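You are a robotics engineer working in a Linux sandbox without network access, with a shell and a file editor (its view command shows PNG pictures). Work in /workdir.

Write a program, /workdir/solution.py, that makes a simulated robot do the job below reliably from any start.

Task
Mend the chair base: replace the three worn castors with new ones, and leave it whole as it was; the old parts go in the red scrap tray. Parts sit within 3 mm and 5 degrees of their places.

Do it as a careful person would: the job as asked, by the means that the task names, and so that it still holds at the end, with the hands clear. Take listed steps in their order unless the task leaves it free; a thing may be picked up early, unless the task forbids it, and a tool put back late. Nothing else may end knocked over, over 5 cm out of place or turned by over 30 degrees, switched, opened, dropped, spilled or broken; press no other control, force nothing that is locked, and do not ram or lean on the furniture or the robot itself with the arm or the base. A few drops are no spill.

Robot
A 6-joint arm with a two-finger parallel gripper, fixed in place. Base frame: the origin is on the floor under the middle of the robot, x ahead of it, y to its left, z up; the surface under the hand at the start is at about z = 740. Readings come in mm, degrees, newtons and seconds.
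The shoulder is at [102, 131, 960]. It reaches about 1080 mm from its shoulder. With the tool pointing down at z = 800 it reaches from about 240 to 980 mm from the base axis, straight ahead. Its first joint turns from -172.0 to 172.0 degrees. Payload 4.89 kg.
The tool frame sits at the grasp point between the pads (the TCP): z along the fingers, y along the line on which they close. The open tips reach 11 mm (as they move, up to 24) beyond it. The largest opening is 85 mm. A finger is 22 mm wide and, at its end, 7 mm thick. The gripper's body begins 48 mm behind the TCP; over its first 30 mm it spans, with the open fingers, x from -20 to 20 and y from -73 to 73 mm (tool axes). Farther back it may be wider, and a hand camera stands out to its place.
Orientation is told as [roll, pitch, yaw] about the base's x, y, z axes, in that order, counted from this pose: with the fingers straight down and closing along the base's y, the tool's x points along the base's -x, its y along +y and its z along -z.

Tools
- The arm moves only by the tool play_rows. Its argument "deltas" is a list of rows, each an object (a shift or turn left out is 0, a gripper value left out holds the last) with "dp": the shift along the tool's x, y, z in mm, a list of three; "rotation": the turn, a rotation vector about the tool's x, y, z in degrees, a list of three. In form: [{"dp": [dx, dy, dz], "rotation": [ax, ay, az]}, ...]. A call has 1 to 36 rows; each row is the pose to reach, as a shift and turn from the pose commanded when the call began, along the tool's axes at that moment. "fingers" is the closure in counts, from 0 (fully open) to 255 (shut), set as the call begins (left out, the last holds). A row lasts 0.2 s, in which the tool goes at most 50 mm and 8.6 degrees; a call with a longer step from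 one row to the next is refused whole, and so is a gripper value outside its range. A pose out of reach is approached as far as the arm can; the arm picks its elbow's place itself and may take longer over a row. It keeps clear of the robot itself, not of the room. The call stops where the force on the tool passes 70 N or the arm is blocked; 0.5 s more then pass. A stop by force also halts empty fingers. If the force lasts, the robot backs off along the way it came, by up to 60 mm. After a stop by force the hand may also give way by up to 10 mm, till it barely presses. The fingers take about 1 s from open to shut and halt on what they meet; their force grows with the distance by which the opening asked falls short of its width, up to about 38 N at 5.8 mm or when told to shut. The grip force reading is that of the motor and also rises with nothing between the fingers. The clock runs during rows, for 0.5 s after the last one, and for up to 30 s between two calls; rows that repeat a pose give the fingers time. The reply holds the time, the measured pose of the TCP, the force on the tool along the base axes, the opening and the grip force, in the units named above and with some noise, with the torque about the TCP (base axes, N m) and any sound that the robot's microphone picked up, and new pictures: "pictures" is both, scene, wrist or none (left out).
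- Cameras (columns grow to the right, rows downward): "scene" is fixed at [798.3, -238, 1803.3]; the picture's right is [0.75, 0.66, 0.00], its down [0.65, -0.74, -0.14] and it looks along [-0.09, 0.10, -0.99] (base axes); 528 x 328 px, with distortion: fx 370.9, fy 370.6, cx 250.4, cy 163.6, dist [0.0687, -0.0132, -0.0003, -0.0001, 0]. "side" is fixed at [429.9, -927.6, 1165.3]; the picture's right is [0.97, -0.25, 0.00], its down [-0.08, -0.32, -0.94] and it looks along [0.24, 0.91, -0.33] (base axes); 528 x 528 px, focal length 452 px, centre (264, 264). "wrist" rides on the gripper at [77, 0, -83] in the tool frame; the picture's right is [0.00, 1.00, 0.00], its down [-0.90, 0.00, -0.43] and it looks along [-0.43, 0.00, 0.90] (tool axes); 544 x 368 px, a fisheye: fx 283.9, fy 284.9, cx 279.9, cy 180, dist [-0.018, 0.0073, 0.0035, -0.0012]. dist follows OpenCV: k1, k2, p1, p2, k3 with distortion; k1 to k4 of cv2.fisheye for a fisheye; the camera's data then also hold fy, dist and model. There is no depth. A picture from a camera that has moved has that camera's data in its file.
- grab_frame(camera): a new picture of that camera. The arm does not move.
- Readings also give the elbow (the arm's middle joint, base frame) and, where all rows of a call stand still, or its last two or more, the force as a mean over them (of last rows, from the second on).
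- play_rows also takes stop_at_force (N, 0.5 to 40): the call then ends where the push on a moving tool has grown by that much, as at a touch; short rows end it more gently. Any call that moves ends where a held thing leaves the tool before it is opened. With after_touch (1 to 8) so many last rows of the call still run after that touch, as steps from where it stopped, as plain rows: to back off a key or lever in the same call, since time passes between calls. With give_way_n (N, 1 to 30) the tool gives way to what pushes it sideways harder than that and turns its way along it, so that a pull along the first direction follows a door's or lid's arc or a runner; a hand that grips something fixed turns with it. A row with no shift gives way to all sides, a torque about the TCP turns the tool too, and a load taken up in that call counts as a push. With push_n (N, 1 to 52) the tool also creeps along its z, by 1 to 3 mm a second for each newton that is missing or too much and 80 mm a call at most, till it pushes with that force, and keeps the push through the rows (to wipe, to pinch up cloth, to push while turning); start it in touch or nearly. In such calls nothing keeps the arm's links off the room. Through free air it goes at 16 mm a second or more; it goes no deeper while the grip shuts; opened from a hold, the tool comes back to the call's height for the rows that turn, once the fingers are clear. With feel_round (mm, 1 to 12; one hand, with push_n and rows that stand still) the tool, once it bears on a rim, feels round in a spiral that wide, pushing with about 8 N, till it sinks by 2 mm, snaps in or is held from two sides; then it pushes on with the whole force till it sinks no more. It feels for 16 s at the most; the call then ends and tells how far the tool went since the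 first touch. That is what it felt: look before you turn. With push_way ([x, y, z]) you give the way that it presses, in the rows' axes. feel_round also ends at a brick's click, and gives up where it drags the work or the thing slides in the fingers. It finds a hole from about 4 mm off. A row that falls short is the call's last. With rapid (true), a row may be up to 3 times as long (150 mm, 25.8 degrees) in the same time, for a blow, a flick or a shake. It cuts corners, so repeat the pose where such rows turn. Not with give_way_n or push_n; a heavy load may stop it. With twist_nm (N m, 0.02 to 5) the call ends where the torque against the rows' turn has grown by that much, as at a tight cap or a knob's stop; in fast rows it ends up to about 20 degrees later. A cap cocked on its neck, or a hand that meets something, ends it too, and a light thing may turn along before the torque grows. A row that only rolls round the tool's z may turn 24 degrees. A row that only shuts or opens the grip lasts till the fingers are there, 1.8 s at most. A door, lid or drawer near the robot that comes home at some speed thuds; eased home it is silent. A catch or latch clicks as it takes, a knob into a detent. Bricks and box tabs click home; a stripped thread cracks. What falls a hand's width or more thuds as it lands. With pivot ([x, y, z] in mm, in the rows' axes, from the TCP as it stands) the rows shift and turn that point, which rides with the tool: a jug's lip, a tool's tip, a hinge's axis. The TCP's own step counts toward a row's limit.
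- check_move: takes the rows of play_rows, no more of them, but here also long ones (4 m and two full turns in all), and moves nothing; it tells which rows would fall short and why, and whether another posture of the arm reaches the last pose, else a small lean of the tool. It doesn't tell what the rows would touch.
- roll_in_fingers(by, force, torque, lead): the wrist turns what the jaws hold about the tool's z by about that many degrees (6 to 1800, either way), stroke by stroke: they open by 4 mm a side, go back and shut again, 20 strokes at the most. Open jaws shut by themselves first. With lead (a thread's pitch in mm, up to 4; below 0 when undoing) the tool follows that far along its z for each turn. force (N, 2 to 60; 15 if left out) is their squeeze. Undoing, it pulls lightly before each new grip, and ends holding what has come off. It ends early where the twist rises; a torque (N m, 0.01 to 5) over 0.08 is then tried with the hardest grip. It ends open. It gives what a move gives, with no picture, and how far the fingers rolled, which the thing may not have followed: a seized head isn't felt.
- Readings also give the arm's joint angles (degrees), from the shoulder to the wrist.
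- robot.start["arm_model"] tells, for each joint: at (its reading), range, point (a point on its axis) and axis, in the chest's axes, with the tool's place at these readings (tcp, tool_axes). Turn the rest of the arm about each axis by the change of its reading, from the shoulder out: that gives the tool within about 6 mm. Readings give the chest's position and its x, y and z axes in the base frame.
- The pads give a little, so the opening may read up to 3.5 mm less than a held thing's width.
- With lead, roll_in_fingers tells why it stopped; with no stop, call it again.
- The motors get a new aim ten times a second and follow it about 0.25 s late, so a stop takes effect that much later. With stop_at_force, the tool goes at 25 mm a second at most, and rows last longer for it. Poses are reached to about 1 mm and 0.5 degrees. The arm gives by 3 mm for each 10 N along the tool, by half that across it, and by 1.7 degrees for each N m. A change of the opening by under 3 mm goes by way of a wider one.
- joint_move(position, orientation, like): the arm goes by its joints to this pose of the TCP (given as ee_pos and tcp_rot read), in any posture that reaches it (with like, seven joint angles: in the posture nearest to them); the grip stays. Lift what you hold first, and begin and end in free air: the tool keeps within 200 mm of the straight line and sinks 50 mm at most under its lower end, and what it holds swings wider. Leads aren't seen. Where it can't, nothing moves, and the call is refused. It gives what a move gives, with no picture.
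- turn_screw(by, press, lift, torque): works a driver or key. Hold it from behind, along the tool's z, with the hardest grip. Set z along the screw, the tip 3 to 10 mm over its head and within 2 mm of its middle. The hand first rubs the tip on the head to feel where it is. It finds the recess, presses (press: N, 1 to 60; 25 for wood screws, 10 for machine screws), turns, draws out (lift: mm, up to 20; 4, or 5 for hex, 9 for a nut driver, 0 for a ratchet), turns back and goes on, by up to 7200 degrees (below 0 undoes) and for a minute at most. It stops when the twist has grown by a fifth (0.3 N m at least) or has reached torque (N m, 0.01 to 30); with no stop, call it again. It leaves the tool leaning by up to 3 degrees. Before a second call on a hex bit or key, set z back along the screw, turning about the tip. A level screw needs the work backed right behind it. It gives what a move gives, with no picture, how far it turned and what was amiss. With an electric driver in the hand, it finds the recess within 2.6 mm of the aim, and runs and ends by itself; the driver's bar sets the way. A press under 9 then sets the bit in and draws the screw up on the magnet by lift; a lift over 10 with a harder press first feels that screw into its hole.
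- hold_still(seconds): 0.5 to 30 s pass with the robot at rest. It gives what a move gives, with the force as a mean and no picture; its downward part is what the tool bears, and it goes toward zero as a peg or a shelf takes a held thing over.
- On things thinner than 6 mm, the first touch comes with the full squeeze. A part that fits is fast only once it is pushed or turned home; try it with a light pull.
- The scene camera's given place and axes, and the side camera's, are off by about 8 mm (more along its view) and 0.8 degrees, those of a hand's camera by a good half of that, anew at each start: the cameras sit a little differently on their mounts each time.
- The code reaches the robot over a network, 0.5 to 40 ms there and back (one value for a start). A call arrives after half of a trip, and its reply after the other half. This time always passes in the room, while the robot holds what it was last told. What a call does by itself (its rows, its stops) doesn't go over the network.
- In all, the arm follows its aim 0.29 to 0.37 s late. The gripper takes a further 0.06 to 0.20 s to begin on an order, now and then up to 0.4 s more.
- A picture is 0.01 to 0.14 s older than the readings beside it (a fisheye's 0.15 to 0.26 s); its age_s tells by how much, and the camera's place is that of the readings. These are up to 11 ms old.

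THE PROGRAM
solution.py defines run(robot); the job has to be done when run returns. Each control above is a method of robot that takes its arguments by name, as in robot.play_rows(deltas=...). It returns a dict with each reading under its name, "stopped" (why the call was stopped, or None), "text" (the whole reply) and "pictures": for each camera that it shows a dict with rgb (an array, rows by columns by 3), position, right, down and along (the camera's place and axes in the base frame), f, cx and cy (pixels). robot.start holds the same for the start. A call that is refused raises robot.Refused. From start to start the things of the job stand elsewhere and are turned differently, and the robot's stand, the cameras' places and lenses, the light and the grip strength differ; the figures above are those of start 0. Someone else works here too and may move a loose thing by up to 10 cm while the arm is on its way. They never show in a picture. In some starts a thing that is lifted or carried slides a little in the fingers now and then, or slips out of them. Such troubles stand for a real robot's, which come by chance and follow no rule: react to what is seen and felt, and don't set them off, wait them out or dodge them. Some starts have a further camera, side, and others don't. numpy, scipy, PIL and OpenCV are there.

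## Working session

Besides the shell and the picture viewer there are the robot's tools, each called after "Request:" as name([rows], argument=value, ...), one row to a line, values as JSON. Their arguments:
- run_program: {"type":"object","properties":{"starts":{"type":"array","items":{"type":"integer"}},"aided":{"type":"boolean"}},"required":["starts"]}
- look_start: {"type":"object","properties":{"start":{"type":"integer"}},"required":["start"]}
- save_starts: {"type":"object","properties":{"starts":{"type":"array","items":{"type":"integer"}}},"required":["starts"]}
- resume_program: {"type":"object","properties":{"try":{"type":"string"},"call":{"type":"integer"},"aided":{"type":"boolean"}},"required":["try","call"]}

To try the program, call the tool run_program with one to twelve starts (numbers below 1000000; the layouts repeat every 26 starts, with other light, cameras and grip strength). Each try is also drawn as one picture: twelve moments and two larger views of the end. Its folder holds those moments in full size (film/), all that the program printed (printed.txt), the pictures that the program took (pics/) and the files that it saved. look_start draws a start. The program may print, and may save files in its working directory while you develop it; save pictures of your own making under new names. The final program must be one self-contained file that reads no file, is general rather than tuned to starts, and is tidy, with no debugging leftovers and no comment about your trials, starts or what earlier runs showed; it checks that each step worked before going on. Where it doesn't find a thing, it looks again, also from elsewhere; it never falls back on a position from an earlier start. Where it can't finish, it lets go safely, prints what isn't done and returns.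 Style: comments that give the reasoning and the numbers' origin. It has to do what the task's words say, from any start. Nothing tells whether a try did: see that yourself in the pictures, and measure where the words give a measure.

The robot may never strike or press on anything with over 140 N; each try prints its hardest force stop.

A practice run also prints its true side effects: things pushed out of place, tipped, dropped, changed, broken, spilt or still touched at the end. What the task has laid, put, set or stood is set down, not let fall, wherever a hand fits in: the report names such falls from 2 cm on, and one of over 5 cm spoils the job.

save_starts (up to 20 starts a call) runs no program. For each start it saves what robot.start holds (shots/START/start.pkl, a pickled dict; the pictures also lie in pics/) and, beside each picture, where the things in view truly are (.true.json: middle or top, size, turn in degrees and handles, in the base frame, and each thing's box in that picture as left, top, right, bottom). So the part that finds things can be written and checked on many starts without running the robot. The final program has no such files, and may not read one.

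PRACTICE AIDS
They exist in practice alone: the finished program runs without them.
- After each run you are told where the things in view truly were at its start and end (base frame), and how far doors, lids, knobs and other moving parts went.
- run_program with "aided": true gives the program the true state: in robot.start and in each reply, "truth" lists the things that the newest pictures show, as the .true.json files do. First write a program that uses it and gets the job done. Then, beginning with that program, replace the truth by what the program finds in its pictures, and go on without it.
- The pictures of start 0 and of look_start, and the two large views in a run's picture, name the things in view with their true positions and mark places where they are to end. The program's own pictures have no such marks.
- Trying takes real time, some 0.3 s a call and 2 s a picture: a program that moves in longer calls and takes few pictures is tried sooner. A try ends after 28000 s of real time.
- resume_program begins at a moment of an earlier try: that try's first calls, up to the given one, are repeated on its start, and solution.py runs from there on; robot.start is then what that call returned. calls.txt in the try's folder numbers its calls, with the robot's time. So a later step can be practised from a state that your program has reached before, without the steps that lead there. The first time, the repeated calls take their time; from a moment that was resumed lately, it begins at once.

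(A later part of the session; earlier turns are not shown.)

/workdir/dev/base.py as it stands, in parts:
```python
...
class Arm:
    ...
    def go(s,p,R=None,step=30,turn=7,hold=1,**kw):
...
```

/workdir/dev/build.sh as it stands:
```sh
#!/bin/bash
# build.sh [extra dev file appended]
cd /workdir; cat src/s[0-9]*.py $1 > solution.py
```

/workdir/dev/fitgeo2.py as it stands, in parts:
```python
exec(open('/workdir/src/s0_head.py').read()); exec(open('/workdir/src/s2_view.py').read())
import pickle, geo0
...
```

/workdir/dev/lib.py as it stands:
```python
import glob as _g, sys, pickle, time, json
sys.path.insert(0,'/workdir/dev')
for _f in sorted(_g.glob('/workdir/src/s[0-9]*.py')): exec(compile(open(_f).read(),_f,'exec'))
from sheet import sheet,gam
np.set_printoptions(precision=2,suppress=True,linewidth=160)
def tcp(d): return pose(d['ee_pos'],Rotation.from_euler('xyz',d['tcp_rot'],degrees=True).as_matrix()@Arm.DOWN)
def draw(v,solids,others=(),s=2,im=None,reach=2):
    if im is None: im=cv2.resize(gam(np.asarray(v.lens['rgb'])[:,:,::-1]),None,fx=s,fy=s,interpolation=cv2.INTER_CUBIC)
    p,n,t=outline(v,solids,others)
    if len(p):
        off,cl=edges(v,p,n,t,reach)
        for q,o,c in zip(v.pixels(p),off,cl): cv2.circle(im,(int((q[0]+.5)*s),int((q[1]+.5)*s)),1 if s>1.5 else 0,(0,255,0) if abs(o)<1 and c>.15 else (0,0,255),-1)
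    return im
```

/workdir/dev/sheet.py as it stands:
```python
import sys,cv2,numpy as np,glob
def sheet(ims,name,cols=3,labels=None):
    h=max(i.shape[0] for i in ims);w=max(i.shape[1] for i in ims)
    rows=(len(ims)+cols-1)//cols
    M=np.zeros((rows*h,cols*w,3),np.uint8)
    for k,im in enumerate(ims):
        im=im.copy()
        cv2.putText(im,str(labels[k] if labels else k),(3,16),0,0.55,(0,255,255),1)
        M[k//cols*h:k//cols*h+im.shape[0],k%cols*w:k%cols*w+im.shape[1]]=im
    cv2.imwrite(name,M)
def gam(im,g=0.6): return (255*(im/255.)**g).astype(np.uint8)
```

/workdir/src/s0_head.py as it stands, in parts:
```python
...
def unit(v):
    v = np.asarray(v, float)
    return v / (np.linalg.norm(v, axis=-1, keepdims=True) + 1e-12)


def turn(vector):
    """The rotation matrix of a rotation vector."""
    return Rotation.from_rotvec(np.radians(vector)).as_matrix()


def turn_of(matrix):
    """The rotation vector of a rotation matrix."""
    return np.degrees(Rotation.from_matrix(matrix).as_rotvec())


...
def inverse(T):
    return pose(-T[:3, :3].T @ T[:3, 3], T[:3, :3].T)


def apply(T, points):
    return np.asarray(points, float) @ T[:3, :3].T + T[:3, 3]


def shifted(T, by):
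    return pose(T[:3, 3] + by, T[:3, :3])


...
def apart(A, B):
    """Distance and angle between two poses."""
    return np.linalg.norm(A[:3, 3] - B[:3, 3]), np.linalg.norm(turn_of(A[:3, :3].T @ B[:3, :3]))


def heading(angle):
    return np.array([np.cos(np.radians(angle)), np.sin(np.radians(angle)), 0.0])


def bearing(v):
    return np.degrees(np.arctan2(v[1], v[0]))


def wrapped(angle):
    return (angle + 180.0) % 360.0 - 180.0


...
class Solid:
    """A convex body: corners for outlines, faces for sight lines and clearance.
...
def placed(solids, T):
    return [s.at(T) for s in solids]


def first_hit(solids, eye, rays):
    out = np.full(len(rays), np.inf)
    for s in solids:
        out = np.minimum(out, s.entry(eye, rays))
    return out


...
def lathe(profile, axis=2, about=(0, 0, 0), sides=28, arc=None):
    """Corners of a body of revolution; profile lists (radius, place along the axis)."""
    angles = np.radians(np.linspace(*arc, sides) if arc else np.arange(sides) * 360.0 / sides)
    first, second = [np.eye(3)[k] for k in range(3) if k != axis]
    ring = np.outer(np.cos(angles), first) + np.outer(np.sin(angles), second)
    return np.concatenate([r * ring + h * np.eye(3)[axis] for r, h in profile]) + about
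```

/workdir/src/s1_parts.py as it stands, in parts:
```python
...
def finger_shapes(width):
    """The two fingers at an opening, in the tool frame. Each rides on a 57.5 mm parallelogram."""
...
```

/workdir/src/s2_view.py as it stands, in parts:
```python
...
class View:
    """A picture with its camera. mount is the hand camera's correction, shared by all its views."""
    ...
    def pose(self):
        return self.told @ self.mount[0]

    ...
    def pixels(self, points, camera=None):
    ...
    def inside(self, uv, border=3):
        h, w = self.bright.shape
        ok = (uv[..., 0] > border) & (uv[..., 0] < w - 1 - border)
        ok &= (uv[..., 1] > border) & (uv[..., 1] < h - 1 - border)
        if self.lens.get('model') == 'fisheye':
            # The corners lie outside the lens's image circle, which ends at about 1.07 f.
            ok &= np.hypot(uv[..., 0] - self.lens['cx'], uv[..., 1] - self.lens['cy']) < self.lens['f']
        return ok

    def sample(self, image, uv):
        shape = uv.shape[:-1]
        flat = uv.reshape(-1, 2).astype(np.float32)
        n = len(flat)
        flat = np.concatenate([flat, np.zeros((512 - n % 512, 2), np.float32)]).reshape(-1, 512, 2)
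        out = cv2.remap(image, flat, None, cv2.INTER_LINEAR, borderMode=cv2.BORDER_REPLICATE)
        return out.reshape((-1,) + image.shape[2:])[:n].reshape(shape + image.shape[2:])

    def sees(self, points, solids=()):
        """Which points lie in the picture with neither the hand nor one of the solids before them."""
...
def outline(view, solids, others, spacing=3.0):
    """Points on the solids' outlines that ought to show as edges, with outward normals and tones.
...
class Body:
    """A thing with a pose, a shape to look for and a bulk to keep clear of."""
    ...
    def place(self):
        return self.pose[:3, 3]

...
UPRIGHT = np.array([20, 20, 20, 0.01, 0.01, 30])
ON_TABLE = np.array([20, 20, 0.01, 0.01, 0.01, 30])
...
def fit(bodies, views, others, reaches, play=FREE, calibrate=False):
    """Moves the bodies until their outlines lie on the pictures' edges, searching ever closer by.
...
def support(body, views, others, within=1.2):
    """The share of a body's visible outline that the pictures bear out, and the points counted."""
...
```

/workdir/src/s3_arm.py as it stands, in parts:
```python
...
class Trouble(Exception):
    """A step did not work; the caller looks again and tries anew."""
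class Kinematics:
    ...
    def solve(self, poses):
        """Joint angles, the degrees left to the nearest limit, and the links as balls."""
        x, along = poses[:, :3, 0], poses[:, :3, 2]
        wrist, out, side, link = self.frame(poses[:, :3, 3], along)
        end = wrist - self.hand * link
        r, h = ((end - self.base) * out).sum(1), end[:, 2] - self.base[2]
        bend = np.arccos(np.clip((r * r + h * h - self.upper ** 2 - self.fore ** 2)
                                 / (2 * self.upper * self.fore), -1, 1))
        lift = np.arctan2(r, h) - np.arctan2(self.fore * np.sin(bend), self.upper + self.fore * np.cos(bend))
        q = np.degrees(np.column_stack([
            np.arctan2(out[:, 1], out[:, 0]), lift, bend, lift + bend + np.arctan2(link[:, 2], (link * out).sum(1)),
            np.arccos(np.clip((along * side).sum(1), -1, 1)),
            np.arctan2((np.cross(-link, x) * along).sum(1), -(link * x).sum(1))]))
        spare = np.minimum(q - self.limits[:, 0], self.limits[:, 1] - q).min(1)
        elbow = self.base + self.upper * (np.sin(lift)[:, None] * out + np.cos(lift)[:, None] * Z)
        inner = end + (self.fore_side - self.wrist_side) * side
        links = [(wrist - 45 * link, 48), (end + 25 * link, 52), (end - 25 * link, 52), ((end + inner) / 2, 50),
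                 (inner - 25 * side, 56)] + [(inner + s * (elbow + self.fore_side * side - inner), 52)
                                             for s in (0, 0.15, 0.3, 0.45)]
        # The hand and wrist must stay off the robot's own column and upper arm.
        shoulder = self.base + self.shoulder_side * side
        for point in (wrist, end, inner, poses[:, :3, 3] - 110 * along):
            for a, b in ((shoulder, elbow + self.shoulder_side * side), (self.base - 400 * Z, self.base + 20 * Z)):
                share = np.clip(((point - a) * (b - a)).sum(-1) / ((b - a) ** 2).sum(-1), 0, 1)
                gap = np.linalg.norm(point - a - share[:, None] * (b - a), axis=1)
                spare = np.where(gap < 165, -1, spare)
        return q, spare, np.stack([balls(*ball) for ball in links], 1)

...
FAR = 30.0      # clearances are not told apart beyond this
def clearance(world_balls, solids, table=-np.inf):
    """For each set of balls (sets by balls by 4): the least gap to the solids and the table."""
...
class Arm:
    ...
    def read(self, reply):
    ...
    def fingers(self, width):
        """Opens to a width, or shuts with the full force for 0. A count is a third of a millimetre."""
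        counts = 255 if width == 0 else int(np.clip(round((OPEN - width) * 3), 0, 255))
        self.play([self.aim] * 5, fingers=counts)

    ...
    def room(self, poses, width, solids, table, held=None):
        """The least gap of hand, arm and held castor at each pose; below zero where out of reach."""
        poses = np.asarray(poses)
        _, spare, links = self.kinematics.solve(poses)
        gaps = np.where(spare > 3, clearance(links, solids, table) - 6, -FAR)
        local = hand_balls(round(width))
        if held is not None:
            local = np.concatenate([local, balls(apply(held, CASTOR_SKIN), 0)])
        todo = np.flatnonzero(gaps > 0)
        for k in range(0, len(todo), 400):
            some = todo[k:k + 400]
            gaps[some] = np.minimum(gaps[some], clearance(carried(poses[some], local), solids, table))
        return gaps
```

View /workdir/dev/a.png

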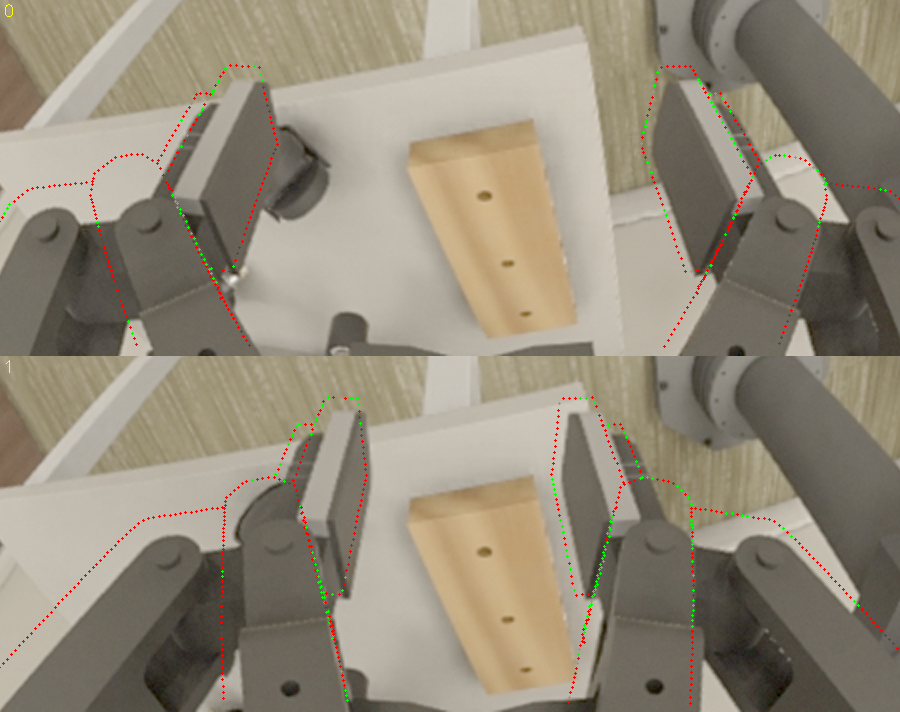

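```bash
cd /workdir/src; python3 - <<'E'
s=open('s2_view.py').read()
s=s.replace("""            # The corners lie outside the lens's image circle, which ends at about 1.07 f.
""","""            # The corners lie outside the lens's image circle, and the palm fills the lowest rows.
            ok &= uv[..., 1] < h - 12
""")
open('s2_view.py','w').write(s)
E
cat > s4_find.py <<'E'


# ---------------------------------------------------------------- finding things

def plane(middle, half, step, height):
    """A square grid of points at a height; rows run along y."""
    offsets = np.arange(-half, half + 0.1, step)
    x, y = np.meshgrid(middle[0] + offsets, middle[1] + offsets)
    return np.stack([x, y, np.full_like(x, height)], -1)


def best_matches(evidence, grid, step, size, stencil, angles, count=1):
    """The poses at which stencil(x, y), turned by one of the angles, best matches a map of evidence."""
    local = plane((0, 0), step * np.ceil(size / step), step, 0)
    scores = []
    for angle in angles:
        q = local @ turn(angle * Z)
        kernel = stencil(q[..., 0], q[..., 1]).astype(np.float32)
        kernel = np.maximum(kernel, 0) / kernel[kernel > 0].sum() - np.minimum(kernel, 0) / kernel[kernel < 0].sum()
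        scores.append(cv2.filter2D(evidence.astype(np.float32), -1, kernel, borderType=cv2.BORDER_REPLICATE))
    scores = np.array(scores)
    found = []
    for _ in range(count):
        k, row, column = np.unravel_index(scores.argmax(), scores.shape)
        found.append((scores[k, row, column], pose(grid[row, column], turn(angles[k] * Z))))
        scores[:, np.linalg.norm(grid - grid[row, column], axis=-1) < 100] = -1
    return found


def find_star(view, middle, half, table, count=1):
    """Likely poses of the chair base: five dark legs with brighter ground beside them."""
    def legs(x, y):
        radius = np.hypot(x, y)
        aside = abs(radius * np.sin(np.radians((np.degrees(np.arctan2(y, x)) + 36) % 72 - 36)))
        return ((aside < 12) * 1.0 - ((aside > 30) & (aside < 50))) * ((radius > 70) & (radius < 215))

    grid = plane(middle, half, 6, table + 80)
    dark = 1 - np.clip(view.sample(view.bright, view.pixels(grid)) / view.level, 0.3, 0.9)
    dark[~view.sees(grid)] = 0.3
    return [(score, shifted(T, -80 * Z)) for score, T in
            best_matches(dark, grid, 6, 215, legs, np.arange(0, 72, 3), count)]


def is_red(rgb):
    return (rgb[..., 1] < 0.5 * rgb[..., 0]) & (rgb[..., 0] > 0.2)


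def is_wood(rgb):
    red, green, blue = np.moveaxis(rgb, -1, 0)
    return (red > 0.6) & (green > 0.58 * red) & (green < 0.87 * red) & (blue < 0.68 * red)


def is_bare(rgb):
    """Table, in the light or in a soft shadow."""
    return (rgb.min(-1) > 0.82 * rgb.max(-1)) & (rgb.max(-1) > 0.5)


def table_colour(view, base):
    """The table's colour in this picture, read between the legs; it takes out the colour cast."""
    ring = apply(base.pose, [r * heading(a) for r in range(110, 330, 20) for a in range(0, 360, 8)])
    rgb = view.sample(view.rgb, view.pixels(ring[view.sees(ring, base.solids())]))
    rgb = rgb[(rgb.min(1) > 0.62 * rgb.max(1)) & (rgb.max(1) > 0.6 * view.level)]
    return np.median(rgb, 0) if len(rgb) > 20 else view.level * np.array([1, 0.95, 0.84])


def colour_map(views, grid, test, base, hiding):
    """For each grid point: the share of the views in which it passes the test, and how many saw it."""
    passed, seen = np.zeros(grid.shape[:-1]), np.zeros(grid.shape[:-1])
    for view in views:
        ok = view.sees(grid, hiding)
        passed += ok & test(view.sample(view.rgb, view.pixels(grid)) / table_colour(view, base))
        seen += ok
    return passed / np.maximum(seen, 1), seen


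def find_block(views, base, hiding, test, size, shape, bulk):
    """The tray or the rack, by its colour and size; None if nothing fits."""
    def slab(x, y):
        beyond = np.maximum(abs(x) - size[0], abs(y) - size[1])
        return (beyond < 0) * 1.0 - ((beyond > 8) & (beyond < 30))

    grid = plane(base.place, 720, 6, base.place[2] + size[2])
    share = colour_map(views, grid, test, base, hiding)[0]
    score, T = best_matches(share ** 2, grid, 6, size[0] + 45, slab, np.arange(0, 180, 4))[0]
    if score < 0.3:
        return None
    body = Body(shifted(T, -size[2] * Z), shape, bulk)
    fit([body], views, hiding, (8, 5, 3, 2), ON_TABLE)
    return body


def darkness(view, points, solids):
    """1 where the picture is black as a new castor, -1 where clearly not, 0 where it cannot tell.

    Black plastic has under 40 % of the table's brightness, carpet and shadows over 50 %.
    """
    flat = points.reshape(-1, 3)
    uv = view.pixels(flat)
    dark = np.clip((0.47 - view.sample(view.bright, uv) / view.level) / 0.1, -1, 1)
    ok = view.sees(flat, [s for s in solids if s.tone == Solid.PALE])
    ok[ok] = np.isinf(first_hit([s for s in solids if s.tone in (Solid.DARK, None)], view.eye,
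                                unit(flat[ok] - view.eye)))
    return (dark * ok).reshape(points.shape[:-1])


def dark_spots(views, middle, half, table, solids):
    """Places, likeliest first, that are black from all sides without a known reason."""
    best = None
    for height in (28, 55):     # an axle on the table, and on the rack
        grid = plane(middle, half, 6, table + height)
        votes = sum(cv2.blur(np.where(d < 0, 2 * d, d), (5, 5)) for d in (darkness(v, grid, solids) for v in views))
        best = (votes, grid) if best is None else (np.maximum(votes, best[0]),
                                                   np.where((votes > best[0])[..., None], grid, best[1]))
    votes, grid = best
    spots = []
    while votes.max() > 0.8 and len(spots) < 12:
        spots.append(grid[np.unravel_index(votes.argmax(), votes.shape)])
        votes[np.linalg.norm((grid - spots[-1])[..., :2], axis=-1) < 36] = 0
    return spots


def lying(tilt, yaw):
    """The axes of a castor whose level axle is rolled by tilt from stem-down."""
    return turn(yaw * Z) @ turn(-tilt * Y)


@functools.lru_cache(maxsize=None)
def attitudes():
    """Attitudes to try: finely the ones in which a castor rests, and all others every 30 degrees."""
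    resting = [lying(tilt, yaw) for tilt in (10, *RESTS, 95, 175) for yaw in range(0, 360, 12)]
    resting += [turn(yaw * Z) @ turn(side * X) for side in (90, -90) for yaw in range(0, 360, 12)]
    leaning = [turn(yaw * Z) @ turn(lean * X) @ turn(-tilt * Y) for lean in (-60, -28, 28, 60)
               for yaw in range(0, 360, 30) for tilt in range(0, 360, 30)]
    return np.array(resting + leaning)


PATCH, CELL = 64, 2.0     # a square of 128 mm round a castor, facing the camera


def patch(view, middle):
    """The points of the square through middle that faces the camera, and its axes."""
    ahead = unit(middle - view.eye)
    first = unit(np.cross(ahead, X if abs(ahead[0]) < 0.8 else Y))
    axes = np.column_stack([first, np.cross(ahead, first), ahead])
    offsets = (np.arange(PATCH) - PATCH // 2) * CELL
    return middle + offsets[None, :, None] * axes[:, 0] + offsets[:, None, None] * axes[:, 1], axes


def shadows(view, middle, axes, turns):
    """The castor's black parts, at middle in each attitude, drawn on that square."""
    masks = np.zeros((len(turns), PATCH, PATCH), np.uint8)
    far = np.linalg.norm(middle - view.eye)
    for solid in NEW_SHAPE[:5]:
        q = solid.corners @ (axes.T @ turns).transpose(0, 2, 1)
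        flat = (16 * (q[..., :2] * far / (far + q[..., 2:]) / CELL + PATCH // 2)).astype(np.int32)
        for mask, corners in zip(masks, flat):
            cv2.fillConvexPoly(mask, cv2.convexHull(corners), 255, cv2.LINE_AA, 4)
    return masks.astype(np.float32) / 255


def blackness(T, views, solids):
    """How well a new castor at T accounts for the black round it, from 0 (not at all) to 1."""
    gained = possible = 0
    for view in views:
        points, axes = patch(view, T[:3, 3])
        dark, mask = darkness(view, points, solids), shadows(view, T[:3, 3], axes, T[None, :3, :3])[0]
        gained += (dark * mask).sum()
        possible += (abs(dark) * mask).sum()
    return gained / max(possible, 150)


def guesses(spot, views, solids, count):
    """Castor poses near a spot whose shadows cover the most black; no two of them alike."""
    turns = attitudes()
    steps = np.arange(-15, 16, 3.0)
    moves = box(steps, steps, steps)
    slides = np.arange(-10, 11)
    total = np.zeros((len(turns), len(moves)), np.float32)
    for view in views:
        points, axes = patch(view, spot)
        dark = np.pad(darkness(view, points, solids).astype(np.float32), 10)
        windows = np.lib.stride_tricks.sliding_window_view(dark, (PATCH, PATCH)).reshape(len(slides) ** 2, -1)
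        scores = shadows(view, spot, axes, turns).reshape(len(turns), -1) @ windows.T
        cell = np.clip(np.round(moves @ axes[:, :2] / CELL).astype(int), -10, 10) + 10
        total += scores[:, cell[:, 1] * len(slides) + cell[:, 0]]
    found = []
    for k in np.argsort(-total.max(1)):
        T = pose(spot + moves[total[k].argmax()], turns[k])
        if all(apart(T, other)[1] > 32 for other in found):
            found.append(T)
            if len(found) == count:
                break
    return found


def find_castor(spot, views, solids, table, count=6):
    """The new castor that best explains the pictures near a spot, with its merit (0 to 1)."""
    solids = [s for s in solids if any(
        np.linalg.norm(np.cross(s.middle - v.eye, unit(spot - v.eye))) < s.radius + 120 for v in views)]
    best = (0.0, None)
    for T in guesses(spot, views, solids, count):
        castor = Body(T, NEW_SHAPE, CASTOR_BULK)
        fit([castor], views, solids, (5, 4, 3, 2, 2))
        merit = support(castor, views, solids)[0] * max(blackness(castor.pose, views, solids), 0) ** 0.5
        # It cannot be sunk into the table.
        merit *= np.exp(min(apply(castor.pose, CASTOR_SKIN)[:, 2].min() - table + 3, 0) / 5)
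        if merit > best[0]:
            best = (merit, castor)
    return best


def find_seated(place, views, others):
    """The castor on the stem at place (at its axle's height), black or grey, with its support."""
    best = (0.0, None)
    for shape in (NEW_SHAPE, WORN_SHAPE):
        tries = [Body(pose(place, turn(yaw * Z)) @ pose(-STEM_X * X), shape, CASTOR_BULK) for yaw in range(0, 360, 15)]
        castor = max(tries, key=lambda c: support(c, views, others, 2.5)[0])
        fit([castor], views, others, (4, 3, 2), UPRIGHT)
        if (blackness(castor.pose, views, others) > 0.2) == (shape is NEW_SHAPE):
            best = max(best, (support(castor, views, others)[0], castor), key=lambda pair: pair[0])
    return best
E
cat > s5_scene.py <<'E'


# ---------------------------------------------------------------- the work place

class Scene:
    """What is known of the table and the things on it, and the moves that look at them."""

    def __init__(self, arm):
        self.arm = arm
        self.base = self.tray = self.rack = None
        self.castors = []       # all castors but the one in the hand

    @property
    def table(self):
        return TABLE if self.base is None else self.base.place[2]

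    def bodies(self, skip=None):
        return [b for b in (self.base, self.tray, self.rack, *self.castors) if b is not None and b is not skip]

    def solids(self, skip=None):
        """What hides things. The tray is open, so its walls stand in for its outline."""
        walls = [Solid(s.corners, Solid.WARM, s.faces) for s in self.tray.obstacles()] if self.tray else []
        return [s for b in self.bodies(skip) for s in (walls if b is self.tray else b.solids())]

    def obstacles(self, skip=None):
        # The robot's own stand ends 160 mm under its shoulder and within 230 mm of its middle.
        stand = Solid(lathe([(230, 0), (230, self.arm.kinematics.base[2] - 155)], sides=12))
        return [stand] + [s for b in self.bodies(skip) for s in b.obstacles()]

    def room(self, poses, width=OPEN, held=None, skip=None):
        return self.arm.room(poses, width, self.obstacles(skip), self.table, held)

    def route(self, start, goal, width, held=None):
        """Stations from start to goal, over the lowest way that keeps 18 mm clear; None if there is none."""
        # Where an end lies closer to something than that, the way need only be as clear as that end.
        need = min(18.0, self.room([start, goal], width, held).min() - 1.5)
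        if need < 0:
            return None
        low, high = sorted((start[2, 3], goal[2, 3]))
        hub = self.base.place if self.base else goal[:3, 3]
        inward = unit((self.arm.kinematics.base - hub) * (1, 1, 0))
        ways = [[goal]]
        for height in [h for h in self.table + np.arange(120, 400, 45) if h > low + 10] + [high]:
            ways.append([shifted(T, max(height - T[2, 3], 0) * Z) for T in (start, goal)] + [goal])
        # At the end of its reach the arm cannot rise, so there the way leads in over the base first.
        middle = pose(hub * (1, 1, 0) + 120 * inward + (self.table + 300) * Z, turn(bearing(-inward) * Z) @ Arm.DOWN)
        for back in (0, 60):
            for rise in (0, 50, 100):
                a, b = (shifted(T, rise * Z - back * T[:3, 2]) for T in (start, goal))
                ways += [[a, b, goal], [a, middle, b, goal]]
        for way in ways:
            path = self.arm.kinematics.path([start] + way)
            gaps = self.room(path, width, held)
            from_ends = np.minimum(*(np.linalg.norm(path[:, :3, 3] - T[:3, 3], axis=1) for T in (start, goal)))
            if (gaps >= np.minimum(18, need + 0.15 * np.maximum(from_ends - 30, 0))).all():
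                return way
        return None

    def travel(self, goal, held=None):
        way = self.route(self.arm.aim, goal, self.arm.width, held)
        if way is None:
            raise Trouble('no free way')
        self.arm.go(way, speed=200 if held is None else 140)

    def viewpoints(self, target, distance):
        """Tool poses, clear of everything, from which the hand camera faces the target."""
        ways = [Z] + [np.cos(np.radians(e)) * heading(a) + np.sin(np.radians(e)) * Z
                      for e, step in ((75, 45), (60, 30), (47, 20), (35, 20)) for a in range(0, 360, step)]
        cameras = []
        for way in ways:
            for angle in range(0, 360, 30):
                right = unit(np.cross(-way, np.cross(heading(angle), -way)))
                # The target sits 8 degrees above the picture's middle, away from the fingers.
                axes = np.column_stack([right, np.cross(-way, right), -way]) @ turn(-8 * X)
                cameras.append(pose(target + distance * way, axes))
        cameras = np.array(cameras)
        tools = cameras @ inverse(self.arm.camera)
        ok = tools[:, 2, 2] < -0.6
        ok[ok] = self.arm.kinematics.solve(tools[ok])[1] > 10
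        ok[ok] = self.room(tools[ok]) > 24
        return tools[ok], cameras[ok]

    def effort(self, tools):
        """Roughly the seconds that it takes to get to each of the poses."""
        q = self.arm.kinematics.solve(np.concatenate([[self.arm.aim], tools]))[0]
        return np.maximum(abs(q[1:] - q[0]).max(1) / 40, np.linalg.norm(tools[:, :3, 3] - self.arm.aim[:3, 3], axis=1) / 200)

    def look_from(self, tools, merits):
        """A picture from the best of the poses that can be got to."""
        for k in np.argsort(-merits)[:8]:
            way = self.route(self.arm.aim, tools[k], self.arm.width)
            if way is not None:
                self.arm.go(way, speed=200)
                return self.arm.view()
        raise Trouble('no place to look from')

    def look_round(self, target, count, distance, skip=None, views=()):
        """Pictures of the target from well-spread directions in which little hides it."""
        views = list(views)
        tools, cameras = self.viewpoints(target, distance)
        if len(tools) == 0:
            return self.look_round(target, count, distance + 60, skip, views) if distance < 450 else views
        eyes, each = np.unique(cameras[:, :3, 3].round(), axis=0, return_inverse=True)
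        solids = self.solids(skip)
        dark = [s for s in solids if s.tone in (Solid.DARK, None)]
        points = target + np.concatenate([box(*[(-22, 0, 22)] * 3), lathe([(42, 0)], sides=8)])
        shown = []
        for eye in eyes:
            rays, far = unit(points - eye), np.linalg.norm(points - eye, axis=1)
            shown.append(np.mean((first_hit(solids, eye, rays) > far - 15) * (1 - 0.7 * np.isfinite(first_hit(dark, eye, rays)))))
        ways = unit(cameras[:, :3, 3] - target)
        for _ in range(count):
            nearest = np.max([ways @ unit(v.eye - target) for v in views] or [0 * ways[:, 0]], axis=0)
            spread = np.minimum(np.degrees(np.arccos(np.clip(nearest, -1, 1))) / 50, 1)
            views.append(self.look_from(tools, np.array(shown)[each.ravel()] * spread - 0.04 * self.effort(tools)))
        return views

    def overview(self, turned=0.0):
        """A picture from above each gap between the legs. The hand is turned anew for each one, which
        shows up the camera's mounting error."""
        views = []
        gaps = wrapped(bearing(self.base.pose[:3, 0]) + 36 + turned + 72 * np.arange(5) - bearing(self.base.place))
        for angle in np.sort(gaps % 360) + bearing(self.base.place):
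            out = heading(angle)
            tools, cameras = self.viewpoints(self.base.place + 190 * out, 400)
            if len(tools):
                steep = unit(cameras[:, :3, 3] - self.base.place - 190 * out) @ unit(Z + 0.25 * out)
                views.append(self.look_from(tools, 4 * steep + abs(cameras[:, :3, 1] @ out) - 0.03 * self.effort(tools)))
        return views

    def find_base(self):
        """Finds the chair base in the fixed camera, and makes sure of it from above."""
        arm = self.arm
        for aside in (0, 1, -1):
            if aside:
                # The arm may have hidden it.
                self.base = None
                self.travel(pose(480 * heading(55 * aside) + (TABLE + 380) * Z, turn(55 * aside * Z) @ Arm.DOWN))
            for _, T in find_star(arm.view('scene'), (0, 0), 1200, TABLE, 2):
                self.base = Body(T, BASE_SHAPE)
                tools, cameras = self.viewpoints(T[:3, 3], 460)
                if len(tools) == 0:
                    continue
                view = self.look_from(tools, -3 * cameras[:, 2, 2] - 0.03 * self.effort(tools))
                self.base.pose = find_star(view, T[:3, 3], 330, TABLE)[0][1]
                fit([self.base], [view], [], (8, 5, 3), ON_TABLE)
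                share, count = support(self.base, [view], [], 2.5)
                if share > 0.45 and count > 150:
                    return view
        raise Trouble('the chair base was not found')
E
cd ../dev; cat > rec.py <<'E'


import pickle, time, traceback
class Recorder:
    def __init__(s, robot):
        s.r = robot; s.start = robot.start; s.Refused = robot.Refused; s.log = [robot.start]
    def __getattr__(s, name):
        def call(**kw):
            d = getattr(s.r, name)(**kw); s.log.append(d); return d
        return call
    def save(s):
        pickle.dump(s.log, open('log.pkl', 'wb'))
E
cat rec.py > t_survey.py; cat >> t_survey.py <<'E'
def run(robot):
    robot = Recorder(robot); t0 = time.time()
    try:
        arm = Arm(robot); sc = Scene(arm)
        v = sc.find_base(); print('base', sc.base.place.round(1), bearing(sc.base.pose[:3, 0]), time.time() - t0)
        views = [v] + sc.overview(); print(len(views), time.time() - t0, robot.log[-2]['t'])
        fit([sc.base], views, [], (6, 4, 3, 2, 2), UPRIGHT, True); print(sc.base.place.round(1), arm.mount[0][:3, 3].round(2), turn_of(arm.mount[0][:3, :3]).round(2))
    finally:
        robot.save()
E
./build.sh dev/t_survey.py; python3 - <<'E'
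from lib import *
for i in range(26):
    s=pickle.load(open(f'../shots/{i}/start.pkl','rb')); t=time.time()
    print(i,[(round(float(a),2),T[:2,3]) for a,T in find_star(View(s['pictures']['scene']),(0,0),1200,TABLE,2)],round(time.time()-t,1))
E
```

```text
0 [(0.45, array([756., -90.])), (0.18, array([ 792., -186.]))] 0.8
1 [(0.39, array([ 552., -192.])), (0.17, array([ 300., -204.]))] 0.8
2 [(0.46, array([ 750., -234.])), (0.23, array([ 666., -294.]))] 0.6
3 [(0.36, array([ 648., -132.])), (0.16, array([ 564., -450.]))] 0.6
4 [(0.43, array([ 642., -216.])), (0.19, array([552.,  48.]))] 0.6
5 [(0.47, array([654., -96.])), (0.18, array([ 678., -198.]))] 0.6
6 [(0.43, array([660., -42.])), (0.19, array([60., 18.]))] 0.6
7 [(0.41, array([576., 276.])), (0.17, array([240., 192.]))] 0.6
8 [(0.47, array([ 702., -168.])), (0.22, array([ 732., -270.]))] 0.6
9 [(0.32, array([ 600., -198.])), (0.15, array([ 378., -228.]))] 0.5
10 [(0.37, array([ 744., -132.])), (0.18, array([ 390., -408.]))] 0.5
11 [(0.41, array([ 648., -186.])), (0.17, array([ 546., -180.]))] 0.6
12 [(0.36, array([690., -84.])), (0.19, array([384., -96.]))] 0.6
13 [(0.4, array([ 714., -180.])), (0.17, array([ -84., -162.]))] 0.6
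14 [(0.46, array([ 564., -228.])), (0.18, array([ 474., -162.]))] 0.7
15 [(0.48, array([606., -96.])), (0.18, array([-162.,  -54.]))] 0.7
16 [(0.38, array([ 612., -144.])), (0.18, array([ 504., -420.]))] 0.7
17 [(0.41, array([ 660., -126.])), (0.18, array([ 720., -240.]))] 0.7
18 [(0.43, array([654., -42.])), (0.16, array([ 846., -186.]))] 0.7
19 [(0.33, array([546., -84.])), (0.17, array([468., -18.]))] 0.7
20 [(0.41, array([522., 318.])), (0.19, array([612., 270.]))] 0.5
21 [(0.47, array([ 378., -546.])), (0.18, array([ 342., -660.]))] 0.5
22 [(0.37, array([ 612., -174.])), (0.17, array([ 366., -222.]))] 0.5
23 [(0.35, array([666., -84.])), (0.16, array([ 336., -198.]))] 0.5
24 [(0.44, array([ 762., -132.])), (0.18, array([ 666., -312.]))] 0.4
25 [(0.44, array([690., -84.])), (0.17, array([612., -12.]))] 0.5
```

Request:
run_program(starts=[1,7])

```text
start 1: the program crashed; ended at 12 s after 5 calls; force stops 0; side effects: none; picture: runs/007_start1/film.png
truly, at the start (base frame, mm): castor middle [437.0, -301.0, 762.0], turned 153.0 degrees; castor middle [387.0, -567.0, 763.0], turned -136.0 degrees; castor middle [749.0, -308.0, 862.0], turned -90.0 degrees; castor middle [749.0, -26.0, 862.0], turned -90.0 degrees; castor middle [600.0, -290.0, 778.0], turned 106.0 degrees; worn castor middle [315.0, -167.0, 862.0], turned -90.0 degrees; worn castor middle [481.0, -395.0, 862.0], turned -90.0 degrees; worn castor middle [481.0, 61.0, 862.0], turned -90.0 degrees; scrap tray top [589.0, 106.0, 744.0], turned 166.0 degrees; castor rack middle [322.0, -385.0, 754.0], turned -1.0 degrees
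truly, at the end (base frame, mm): castor middle [437.0, -301.0, 762.0], turned 153.0 degrees; castor middle [387.0, -567.0, 763.0], turned -136.0 degrees; castor middle [749.0, -308.0, 862.0], turned -90.0 degrees; castor middle [749.0, -26.0, 862.0], turned -90.0 degrees; castor middle [600.0, -290.0, 778.0], turned 106.0 degrees; worn castor middle [315.0, -167.0, 862.0], turned -90.0 degrees; worn castor middle [481.0, -395.0, 862.0], turned -90.0 degrees; worn castor middle [481.0, 61.0, 862.0], turned -90.0 degrees; scrap tray top [589.0, 106.0, 744.0], turned 166.0 degrees; castor rack middle [322.0, -385.0, 754.0], turned -1.0 degrees
Traceback (most recent call last):
  File "solution.py", line 1071, in run
    v = sc.find_base(); print('base', sc.base.place.round(1), bearing(sc.base.pose[:3, 0]), time.time() - t0)
  File "solution.py", line 1054, in find_base
    raise Trouble('the chair base was not found')
<run_path>.Trouble: the chair base was not found

start 7: the program crashed; ended at 13 s after 5 calls; force stops 0; side effects: none; picture: runs/007_start7/film.png
truly, at the start (base frame, mm): castor middle [346.0, 292.0, 778.0], turned 174.0 degrees; castor middle [773.0, 199.0, 773.0], turned -31.0 degrees; castor middle [348.0, 219.0, 862.0], turned 135.0 degrees; castor middle [548.0, 19.0, 862.0], turned 135.0 degrees; castor middle [427.0, 387.0, 762.0], turned 162.0 degrees; worn castor middle [755.0, 426.0, 862.0], turned 135.0 degrees; worn castor middle [476.0, 470.0, 862.0], turned 135.0 degrees; worn castor middle [799.0, 147.0, 862.0], turned 135.0 degrees; scrap tray top [890.0, 134.0, 744.0], turned -143.0 degrees
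truly, at the end (base frame, mm): castor middle [346.0, 292.0, 778.0], turned 174.0 degrees; castor middle [773.0, 199.0, 773.0], turned -31.0 degrees; castor middle [348.0, 219.0, 862.0], turned 135.0 degrees; castor middle [548.0, 19.0, 862.0], turned 135.0 degrees; castor middle [427.0, 387.0, 762.0], turned 162.0 degrees; worn castor middle [755.0, 426.0, 862.0], turned 135.0 degrees; worn castor middle [476.0, 470.0, 862.0], turned 135.0 degrees; worn castor middle [799.0, 147.0, 862.0], turned 135.0 degrees; scrap tray top [890.0, 134.0, 744.0], turned -143.0 degrees
Traceback (most recent call last):
  File "solution.py", line 1071, in run
    v = sc.find_base(); print('base', sc.base.place.round(1), bearing(sc.base.pose[:3, 0]), time.time() - t0)
  File "solution.py", line 1054, in find_base
    raise Trouble('the chair base was not found')
<run_path>.Trouble: the chair base was not found
```

```bash
cd /workdir/dev; wc -l ../src/* ../solution.py; cat >> lib.py <<'E'
class Fake:
    class Refused(Exception): pass
    def __init__(s,start): s.start=start
def shot(i): return pickle.load(open(f'/workdir/shots/{i}/start.pkl','rb'))
E
python3 - <<'E'
from lib import *
arm=Arm(Fake(shot(1))); sc=Scene(arm); sc.base=Body(pose([555,-185,740],turn(180*Z)),BASE_SHAPE)
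print(arm.camera)
t=time.time(); tools,c=sc.viewpoints(sc.base.place,460); print(len(tools),time.time()-t)
print(sc.room([arm.pose]))
E
```

```text
   135 ../src/s0_head.py
   125 ../src/s1_parts.py
   220 ../src/s2_view.py
   203 ../src/s3_arm.py
   221 ../src/s4_find.py
   150 ../src/s5_scene.py
  1075 ../solution.py
  2129 total
[[ -0.    -0.9   -0.43  76.3 ]
 [  1.    -0.    -0.    -0.2 ]
 [  0.    -0.43   0.9  -84.  ]
 [  0.     0.     0.     1.  ]]
0 0.2357501983642578
[24.]
```

```bash
cd /workdir; python3 - <<'E'
s=open('src/s3_arm.py').read()
s=s.replace("clearance(links, solids, table) - 6, -FAR)","clearance(links, solids, table), -FAR)")
s=s.replace("""[(wrist - 45 * link, 48), (end + 25 * link, 52), (end - 25 * link, 52), ((end + inner) / 2, 50),
                 (inner - 25 * side, 56)] + [(inner + s * (elbow + self.fore_side * side - inner), 52)""","""[(wrist - 45 * link, 52), (end + 25 * link, 58), (end - 25 * link, 58), ((end + inner) / 2, 55),
                 (inner - 25 * side, 62)] + [(inner + s * (elbow + self.fore_side * side - inner), 58)""")
open('src/s3_arm.py','w').write(s)
E
dev/build.sh dev/t_survey.py
```

```text
(no output)
```

Request:
run_program(starts=[1,7], aided=true)

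```text
start 1: the program ran to its end; ended at 22 s after 13 calls; force stops 0; side effects: none; picture: runs/008_start1/film.png
truly, at the start (base frame, mm): castor middle [437.0, -301.0, 762.0], turned 153.0 degrees; castor middle [387.0, -567.0, 763.0], turned -136.0 degrees; castor middle [749.0, -308.0, 862.0], turned -90.0 degrees; castor middle [749.0, -26.0, 862.0], turned -90.0 degrees; castor middle [600.0, -290.0, 778.0], turned 106.0 degrees; worn castor middle [315.0, -167.0, 862.0], turned -90.0 degrees; worn castor middle [481.0, -395.0, 862.0], turned -90.0 degrees; worn castor middle [481.0, 61.0, 862.0], turned -90.0 degrees; scrap tray top [589.0, 106.0, 744.0], turned 166.0 degrees; castor rack middle [322.0, -385.0, 754.0], turned -1.0 degrees
truly, at the end (base frame, mm): castor middle [437.0, -301.0, 762.0], turned 153.0 degrees; castor middle [387.0, -567.0, 763.0], turned -136.0 degrees; castor middle [749.0, -308.0, 862.0], turned -90.0 degrees; castor middle [749.0, -26.0, 862.0], turned -90.0 degrees; castor middle [600.0, -290.0, 778.0], turned 106.0 degrees; worn castor middle [315.0, -167.0, 862.0], turned -90.0 degrees; worn castor middle [481.0, -395.0, 862.0], turned -90.0 degrees; worn castor middle [481.0, 61.0, 862.0], turned -90.0 degrees; scrap tray top [589.0, 106.0, 744.0], turned 166.0 degrees; castor rack middle [322.0, -385.0, 754.0], turned -1.0 degrees
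base [ 558.7 -177.   740. ] 36.039427614777544 6.482147693634033
6 28.47842502593994 21.9
[ 555.2 -185.3  742.5] [-4.29 -2.76 -2.  ] [ 0.02 -0.63 -0.13]

start 7: the program ran to its end; ended at 23 s after 13 calls; force stops 0; side effects: none; picture: runs/008_start7/film.png
truly, at the start (base frame, mm): castor middle [346.0, 292.0, 778.0], turned 174.0 degrees; castor middle [773.0, 199.0, 773.0], turned -31.0 degrees; castor middle [348.0, 219.0, 862.0], turned 135.0 degrees; castor middle [548.0, 19.0, 862.0], turned 135.0 degrees; castor middle [427.0, 387.0, 762.0], turned 162.0 degrees; worn castor middle [755.0, 426.0, 862.0], turned 135.0 degrees; worn castor middle [476.0, 470.0, 862.0], turned 135.0 degrees; worn castor middle [799.0, 147.0, 862.0], turned 135.0 degrees; scrap tray top [890.0, 134.0, 744.0], turned -143.0 degrees
truly, at the end (base frame, mm): castor middle [346.0, 292.0, 778.0], turned 174.0 degrees; castor middle [773.0, 199.0, 773.0], turned -31.0 degrees; castor middle [348.0, 219.0, 862.0], turned 135.0 degrees; castor middle [548.0, 19.0, 862.0], turned 135.0 degrees; castor middle [427.0, 387.0, 762.0], turned 162.0 degrees; worn castor middle [755.0, 426.0, 862.0], turned 135.0 degrees; worn castor middle [476.0, 470.0, 862.0], turned 135.0 degrees; worn castor middle [799.0, 147.0, 862.0], turned 135.0 degrees; scrap tray top [890.0, 134.0, 744.0], turned -143.0 degrees; red scrap tray middle [890.0, 134.0, 765.0], turned -143.0 degrees
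base [570.3 265.5 740. ] 44.8120448116101 7.251856803894043
6 29.794064044952393 23.1
[572.5 268.5 742.3] [ 1.36 -2.92 -2.78] [-0.48  0.36 -0.14]
```

```bash
cd /workdir; cat runs/008*/printed.txt
```

```text
base [ 558.7 -177.   740. ] 36.039427614777544 6.482147693634033
6 28.47842502593994 21.9
[ 555.2 -185.3  742.5] [-4.29 -2.76 -2.  ] [ 0.02 -0.63 -0.13]
base [570.3 265.5 740. ] 44.8120448116101 7.251856803894043
6 29.794064044952393 23.1
[572.5 268.5 742.3] [ 1.36 -2.92 -2.78] [-0.48  0.36 -0.14]
```

```bash
cd /workdir/dev; cat >> lib.py <<'E'
def load(run):
    L=pickle.load(open(f'/workdir/runs/{run}/log.pkl','rb')); arm=Arm(Fake(L[0])); V=[]
    for n,d in enumerate(L[1:],1):
        if 'ee_pos' in d: arm.read(d)
        elif 'wrist' in d.get('pictures',{}):
            v=View(d['pictures']['wrist'],arm.mount,placed(finger_shapes(round(arm.width))+PALM,arm.pose)); v.tool=arm.pose; v.width=arm.width; v.truth=d.get('truth'); v.call=n; V.append(v)
    return L,arm,V
def tell(T):
    R=T[:3,:3]; return '%s yaw %.0f tilt %.1f lean %.0f'%((T[:3,3]-16.5*R[:,2]).round(1),bearing(R[:,0]),np.degrees(np.arccos(R[2,2])),np.degrees(np.arcsin(R[2,1])))
E
cat > o1.py <<'E'
from lib import *
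ims=[]
for run in sys.argv[1:]:
    L,arm,V=load(run); sc=Scene(arm); t=time.time()
    T=find_star(View(L[0]['pictures']['scene']),(0,0),1200,TABLE)[0][1]
    sc.base=Body(find_star(V[0],T[:3,3],330,TABLE)[0][1],BASE_SHAPE); fit([sc.base],V[:1],[],(8,5,3),ON_TABLE)
    fit([sc.base],V,[],(6,4,3,2),UPRIGHT,True); print('base',sc.base.place,time.time()-t)
    for k in range(5):
        s,c=find_seated(apply(sc.base.pose,LEG_LENGTH*heading(72*k)+SEATED*Z),V,sc.base.solids()); print('  seated',round(s,2),c.shape is NEW_SHAPE,tell(c.pose),round(blackness(c.pose,V,sc.base.solids()),2)); sc.castors.append(c)
    print(time.time()-t)
    hid=sc.solids()
    sc.tray=find_block(V,sc.base,hid,is_red,TRAY,TRAY_SHAPE,TRAY_BULK); sc.rack=find_block(V,sc.base,hid,is_wood,RACK,RACK_SHAPE,None)
    for b in sc.tray,sc.rack: print('  block',b.place,bearing(b.pose[:3,0]),support(b,V,hid))
    print(time.time()-t)
    for s in dark_spots(V,sc.base.place,640,sc.table,sc.solids()):
        m,c=find_castor(s,V,sc.solids(),sc.table); print('  spot',s,round(m,2),c and tell(c.pose),time.time()-t)
        if m>.4: sc.castors.append(c)
    for v in V[:6:1]: ims.append(draw(v,sc.solids(sc.tray)+sc.tray.solids()*0,s=1))
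sheet(ims,'a.png',3)
E
python3 o1.py 008_start1 008_start7
```

```text
base [ 555.24 -185.28  742.52] 0.9969301223754883
  seated 0.85 True [749.3 -25.4 865.2] yaw -89 tilt 0.0 lean 0 0.75
  seated 0.74 False [480.3  61.9 866.2] yaw -90 tilt 0.0 lean 0 -0.84
  seated 0.75 False [ 315.5 -167.5  865.2] yaw -90 tilt 0.0 lean 0 -0.8
  seated 0.8 False [ 481.7 -395.9  866. ] yaw -90 tilt 0.0 lean 0 -0.7
  seated 0.9 True [ 749.8 -308.6  865.6] yaw -90 tilt 0.0 lean 0 0.7
9.727566242218018
  block [588.25 105.4  742.52] 165.74625850071556 (np.float64(0.7964755573786232), 558)
  block [ 322.04 -386.32  742.52] 89.37210453285417 (np.float64(0.41596592601181637), 421)
11.21303415298462
  spot [ 425.24 -297.28  770.52] 0.6 [ 444.6 -315.2  786.1] yaw 149 tilt 148.8 lean 18 13.704259395599365
  spot [ 593.24 -267.28  797.52] 0.3 [ 598.9 -285.2  771.7] yaw 3 tilt 48.4 lean -40 15.924250364303589
  spot [ 401.24 -561.28  770.52] 0.5 [ 390.1 -589.6  765.1] yaw -30 tilt 88.1 lean -87 18.267321348190308
  spot [ 161.24 -183.28  770.52] 0.03 [ 178.4 -184.3  768.7] yaw -163 tilt 107.5 lean 52 20.498667240142822
  spot [ 161.24 -147.28  770.52] 0.02 [ 136.9 -111.4  762.4] yaw -147 tilt 81.7 lean -56 22.476361751556396
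  spot [ 161.24 -111.28  770.52] 0.25 [ 161.5 -102.2  796.4] yaw 91 tilt 157.0 lean -23 24.491788625717163
  spot [ 461.24 -303.28  770.52] 0.04 [ 442.4 -287.6  762.2] yaw -179 tilt 103.8 lean -70 27.376466512680054
  spot [  71.24 -147.28  770.52] 0.0 [  90.4 -134.4  749.9] yaw 79 tilt 89.5 lean -89 29.73233652114868
  spot [  95.24 -117.28  770.52] 0.01 [122.  -86.1 760.6] yaw -37 tilt 74.6 lean 73 31.871888875961304
  spot [  59.24 -111.28  770.52] 0.0 [  88.1 -112.3  747.3] yaw 37 tilt 45.9 lean -2 34.33779835700989
  spot [125.24 -93.28 770.52] 0.04 [150.6 -99.8 773.2] yaw 172 tilt 134.4 lean -15 36.44322657585144
  spot [ 83.24 -81.28 770.52] 0.02 [118.5 -57.2 756.7] yaw -68 tilt 67.7 lean 67 38.42316460609436
base [572.54 268.57 742.27] 0.8442599773406982
  seated 0.71 False [755.4 426.1 864.9] yaw 134 tilt 0.0 lean -0 -0.89
  seated 0.72 False [476.1 470.7 864.5] yaw 135 tilt 0.0 lean 0 -0.77
  seated 0.86 True [347.6 218.7 864.6] yaw 134 tilt 0.0 lean 0 0.68
  seated 0.86 True [547.4  18.8 865.9] yaw 135 tilt 0.0 lean -0 0.73
  seated 0.65 False [799.4 146.6 866.2] yaw 134 tilt 0.0 lean 0 -0.82
10.110194444656372
  block [891.13 132.71 742.27] 36.83353848841171 (np.float64(0.6984515652236268), 552)
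  block [559.38 572.42 742.27] 135.14035725395675 (np.float64(0.610297888629944), 458)
11.270153760910034
  spot [160.54  96.57 770.27] 0.1 [156.5  79.2 762. ] yaw -117 tilt 63.4 lean 63 13.584580183029175
  spot [160.54 -41.43 770.27] 0.19 [163.1 -33.9 777.7] yaw -99 tilt 76.4 lean 64 15.624454259872437
  spot [436.54 366.57 770.27] 0.76 [427.6 386.6 762.9] yaw 162 tilt 42.1 lean -16 17.843883991241455
  spot [340.54 300.57 770.27] 0.54 [348.7 291.2 775.7] yaw 173 tilt 126.0 lean -1 20.25746726989746
  spot [172.54  -5.43 797.27] 0.2 [150.7 -40.7 779.7] yaw 6 tilt 76.7 lean -59 22.370209217071533
  spot [154.54 -77.43 770.27] 0.05 [146.7 -43.1 762.2] yaw 154 tilt 75.6 lean -68 24.679726123809814
  spot [ 154.54 -143.43  770.27] 0.04 [ 150.  -118.5  758.3] yaw 138 tilt 61.7 lean -61 26.785516023635864
  spot [ 124.54 -113.43  770.27] 0.02 [139.  -75.6 765. ] yaw -175 tilt 111.1 lean -60 28.804908275604248
  spot [ 94.54 -83.43 770.27] 0.01 [112.8 -50.1 764.2] yaw 169 tilt 97.6 lean -61 30.85084104537964
  spot [ 70.54 -53.43 770.27] 0.01 [110.6 -42.5 757.9] yaw -99 tilt 97.9 lean 82 32.78923535346985
  spot [118.54 -53.43 770.27] 0.04 [150.1 -43.7 759.9] yaw -89 tilt 87.2 lean 75 34.86999750137329
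  spot [ 94.54 -23.43 770.27] 0.01 [119.7 -25.6 757.3] yaw -69 tilt 75.0 lean 54 36.82890844345093
```

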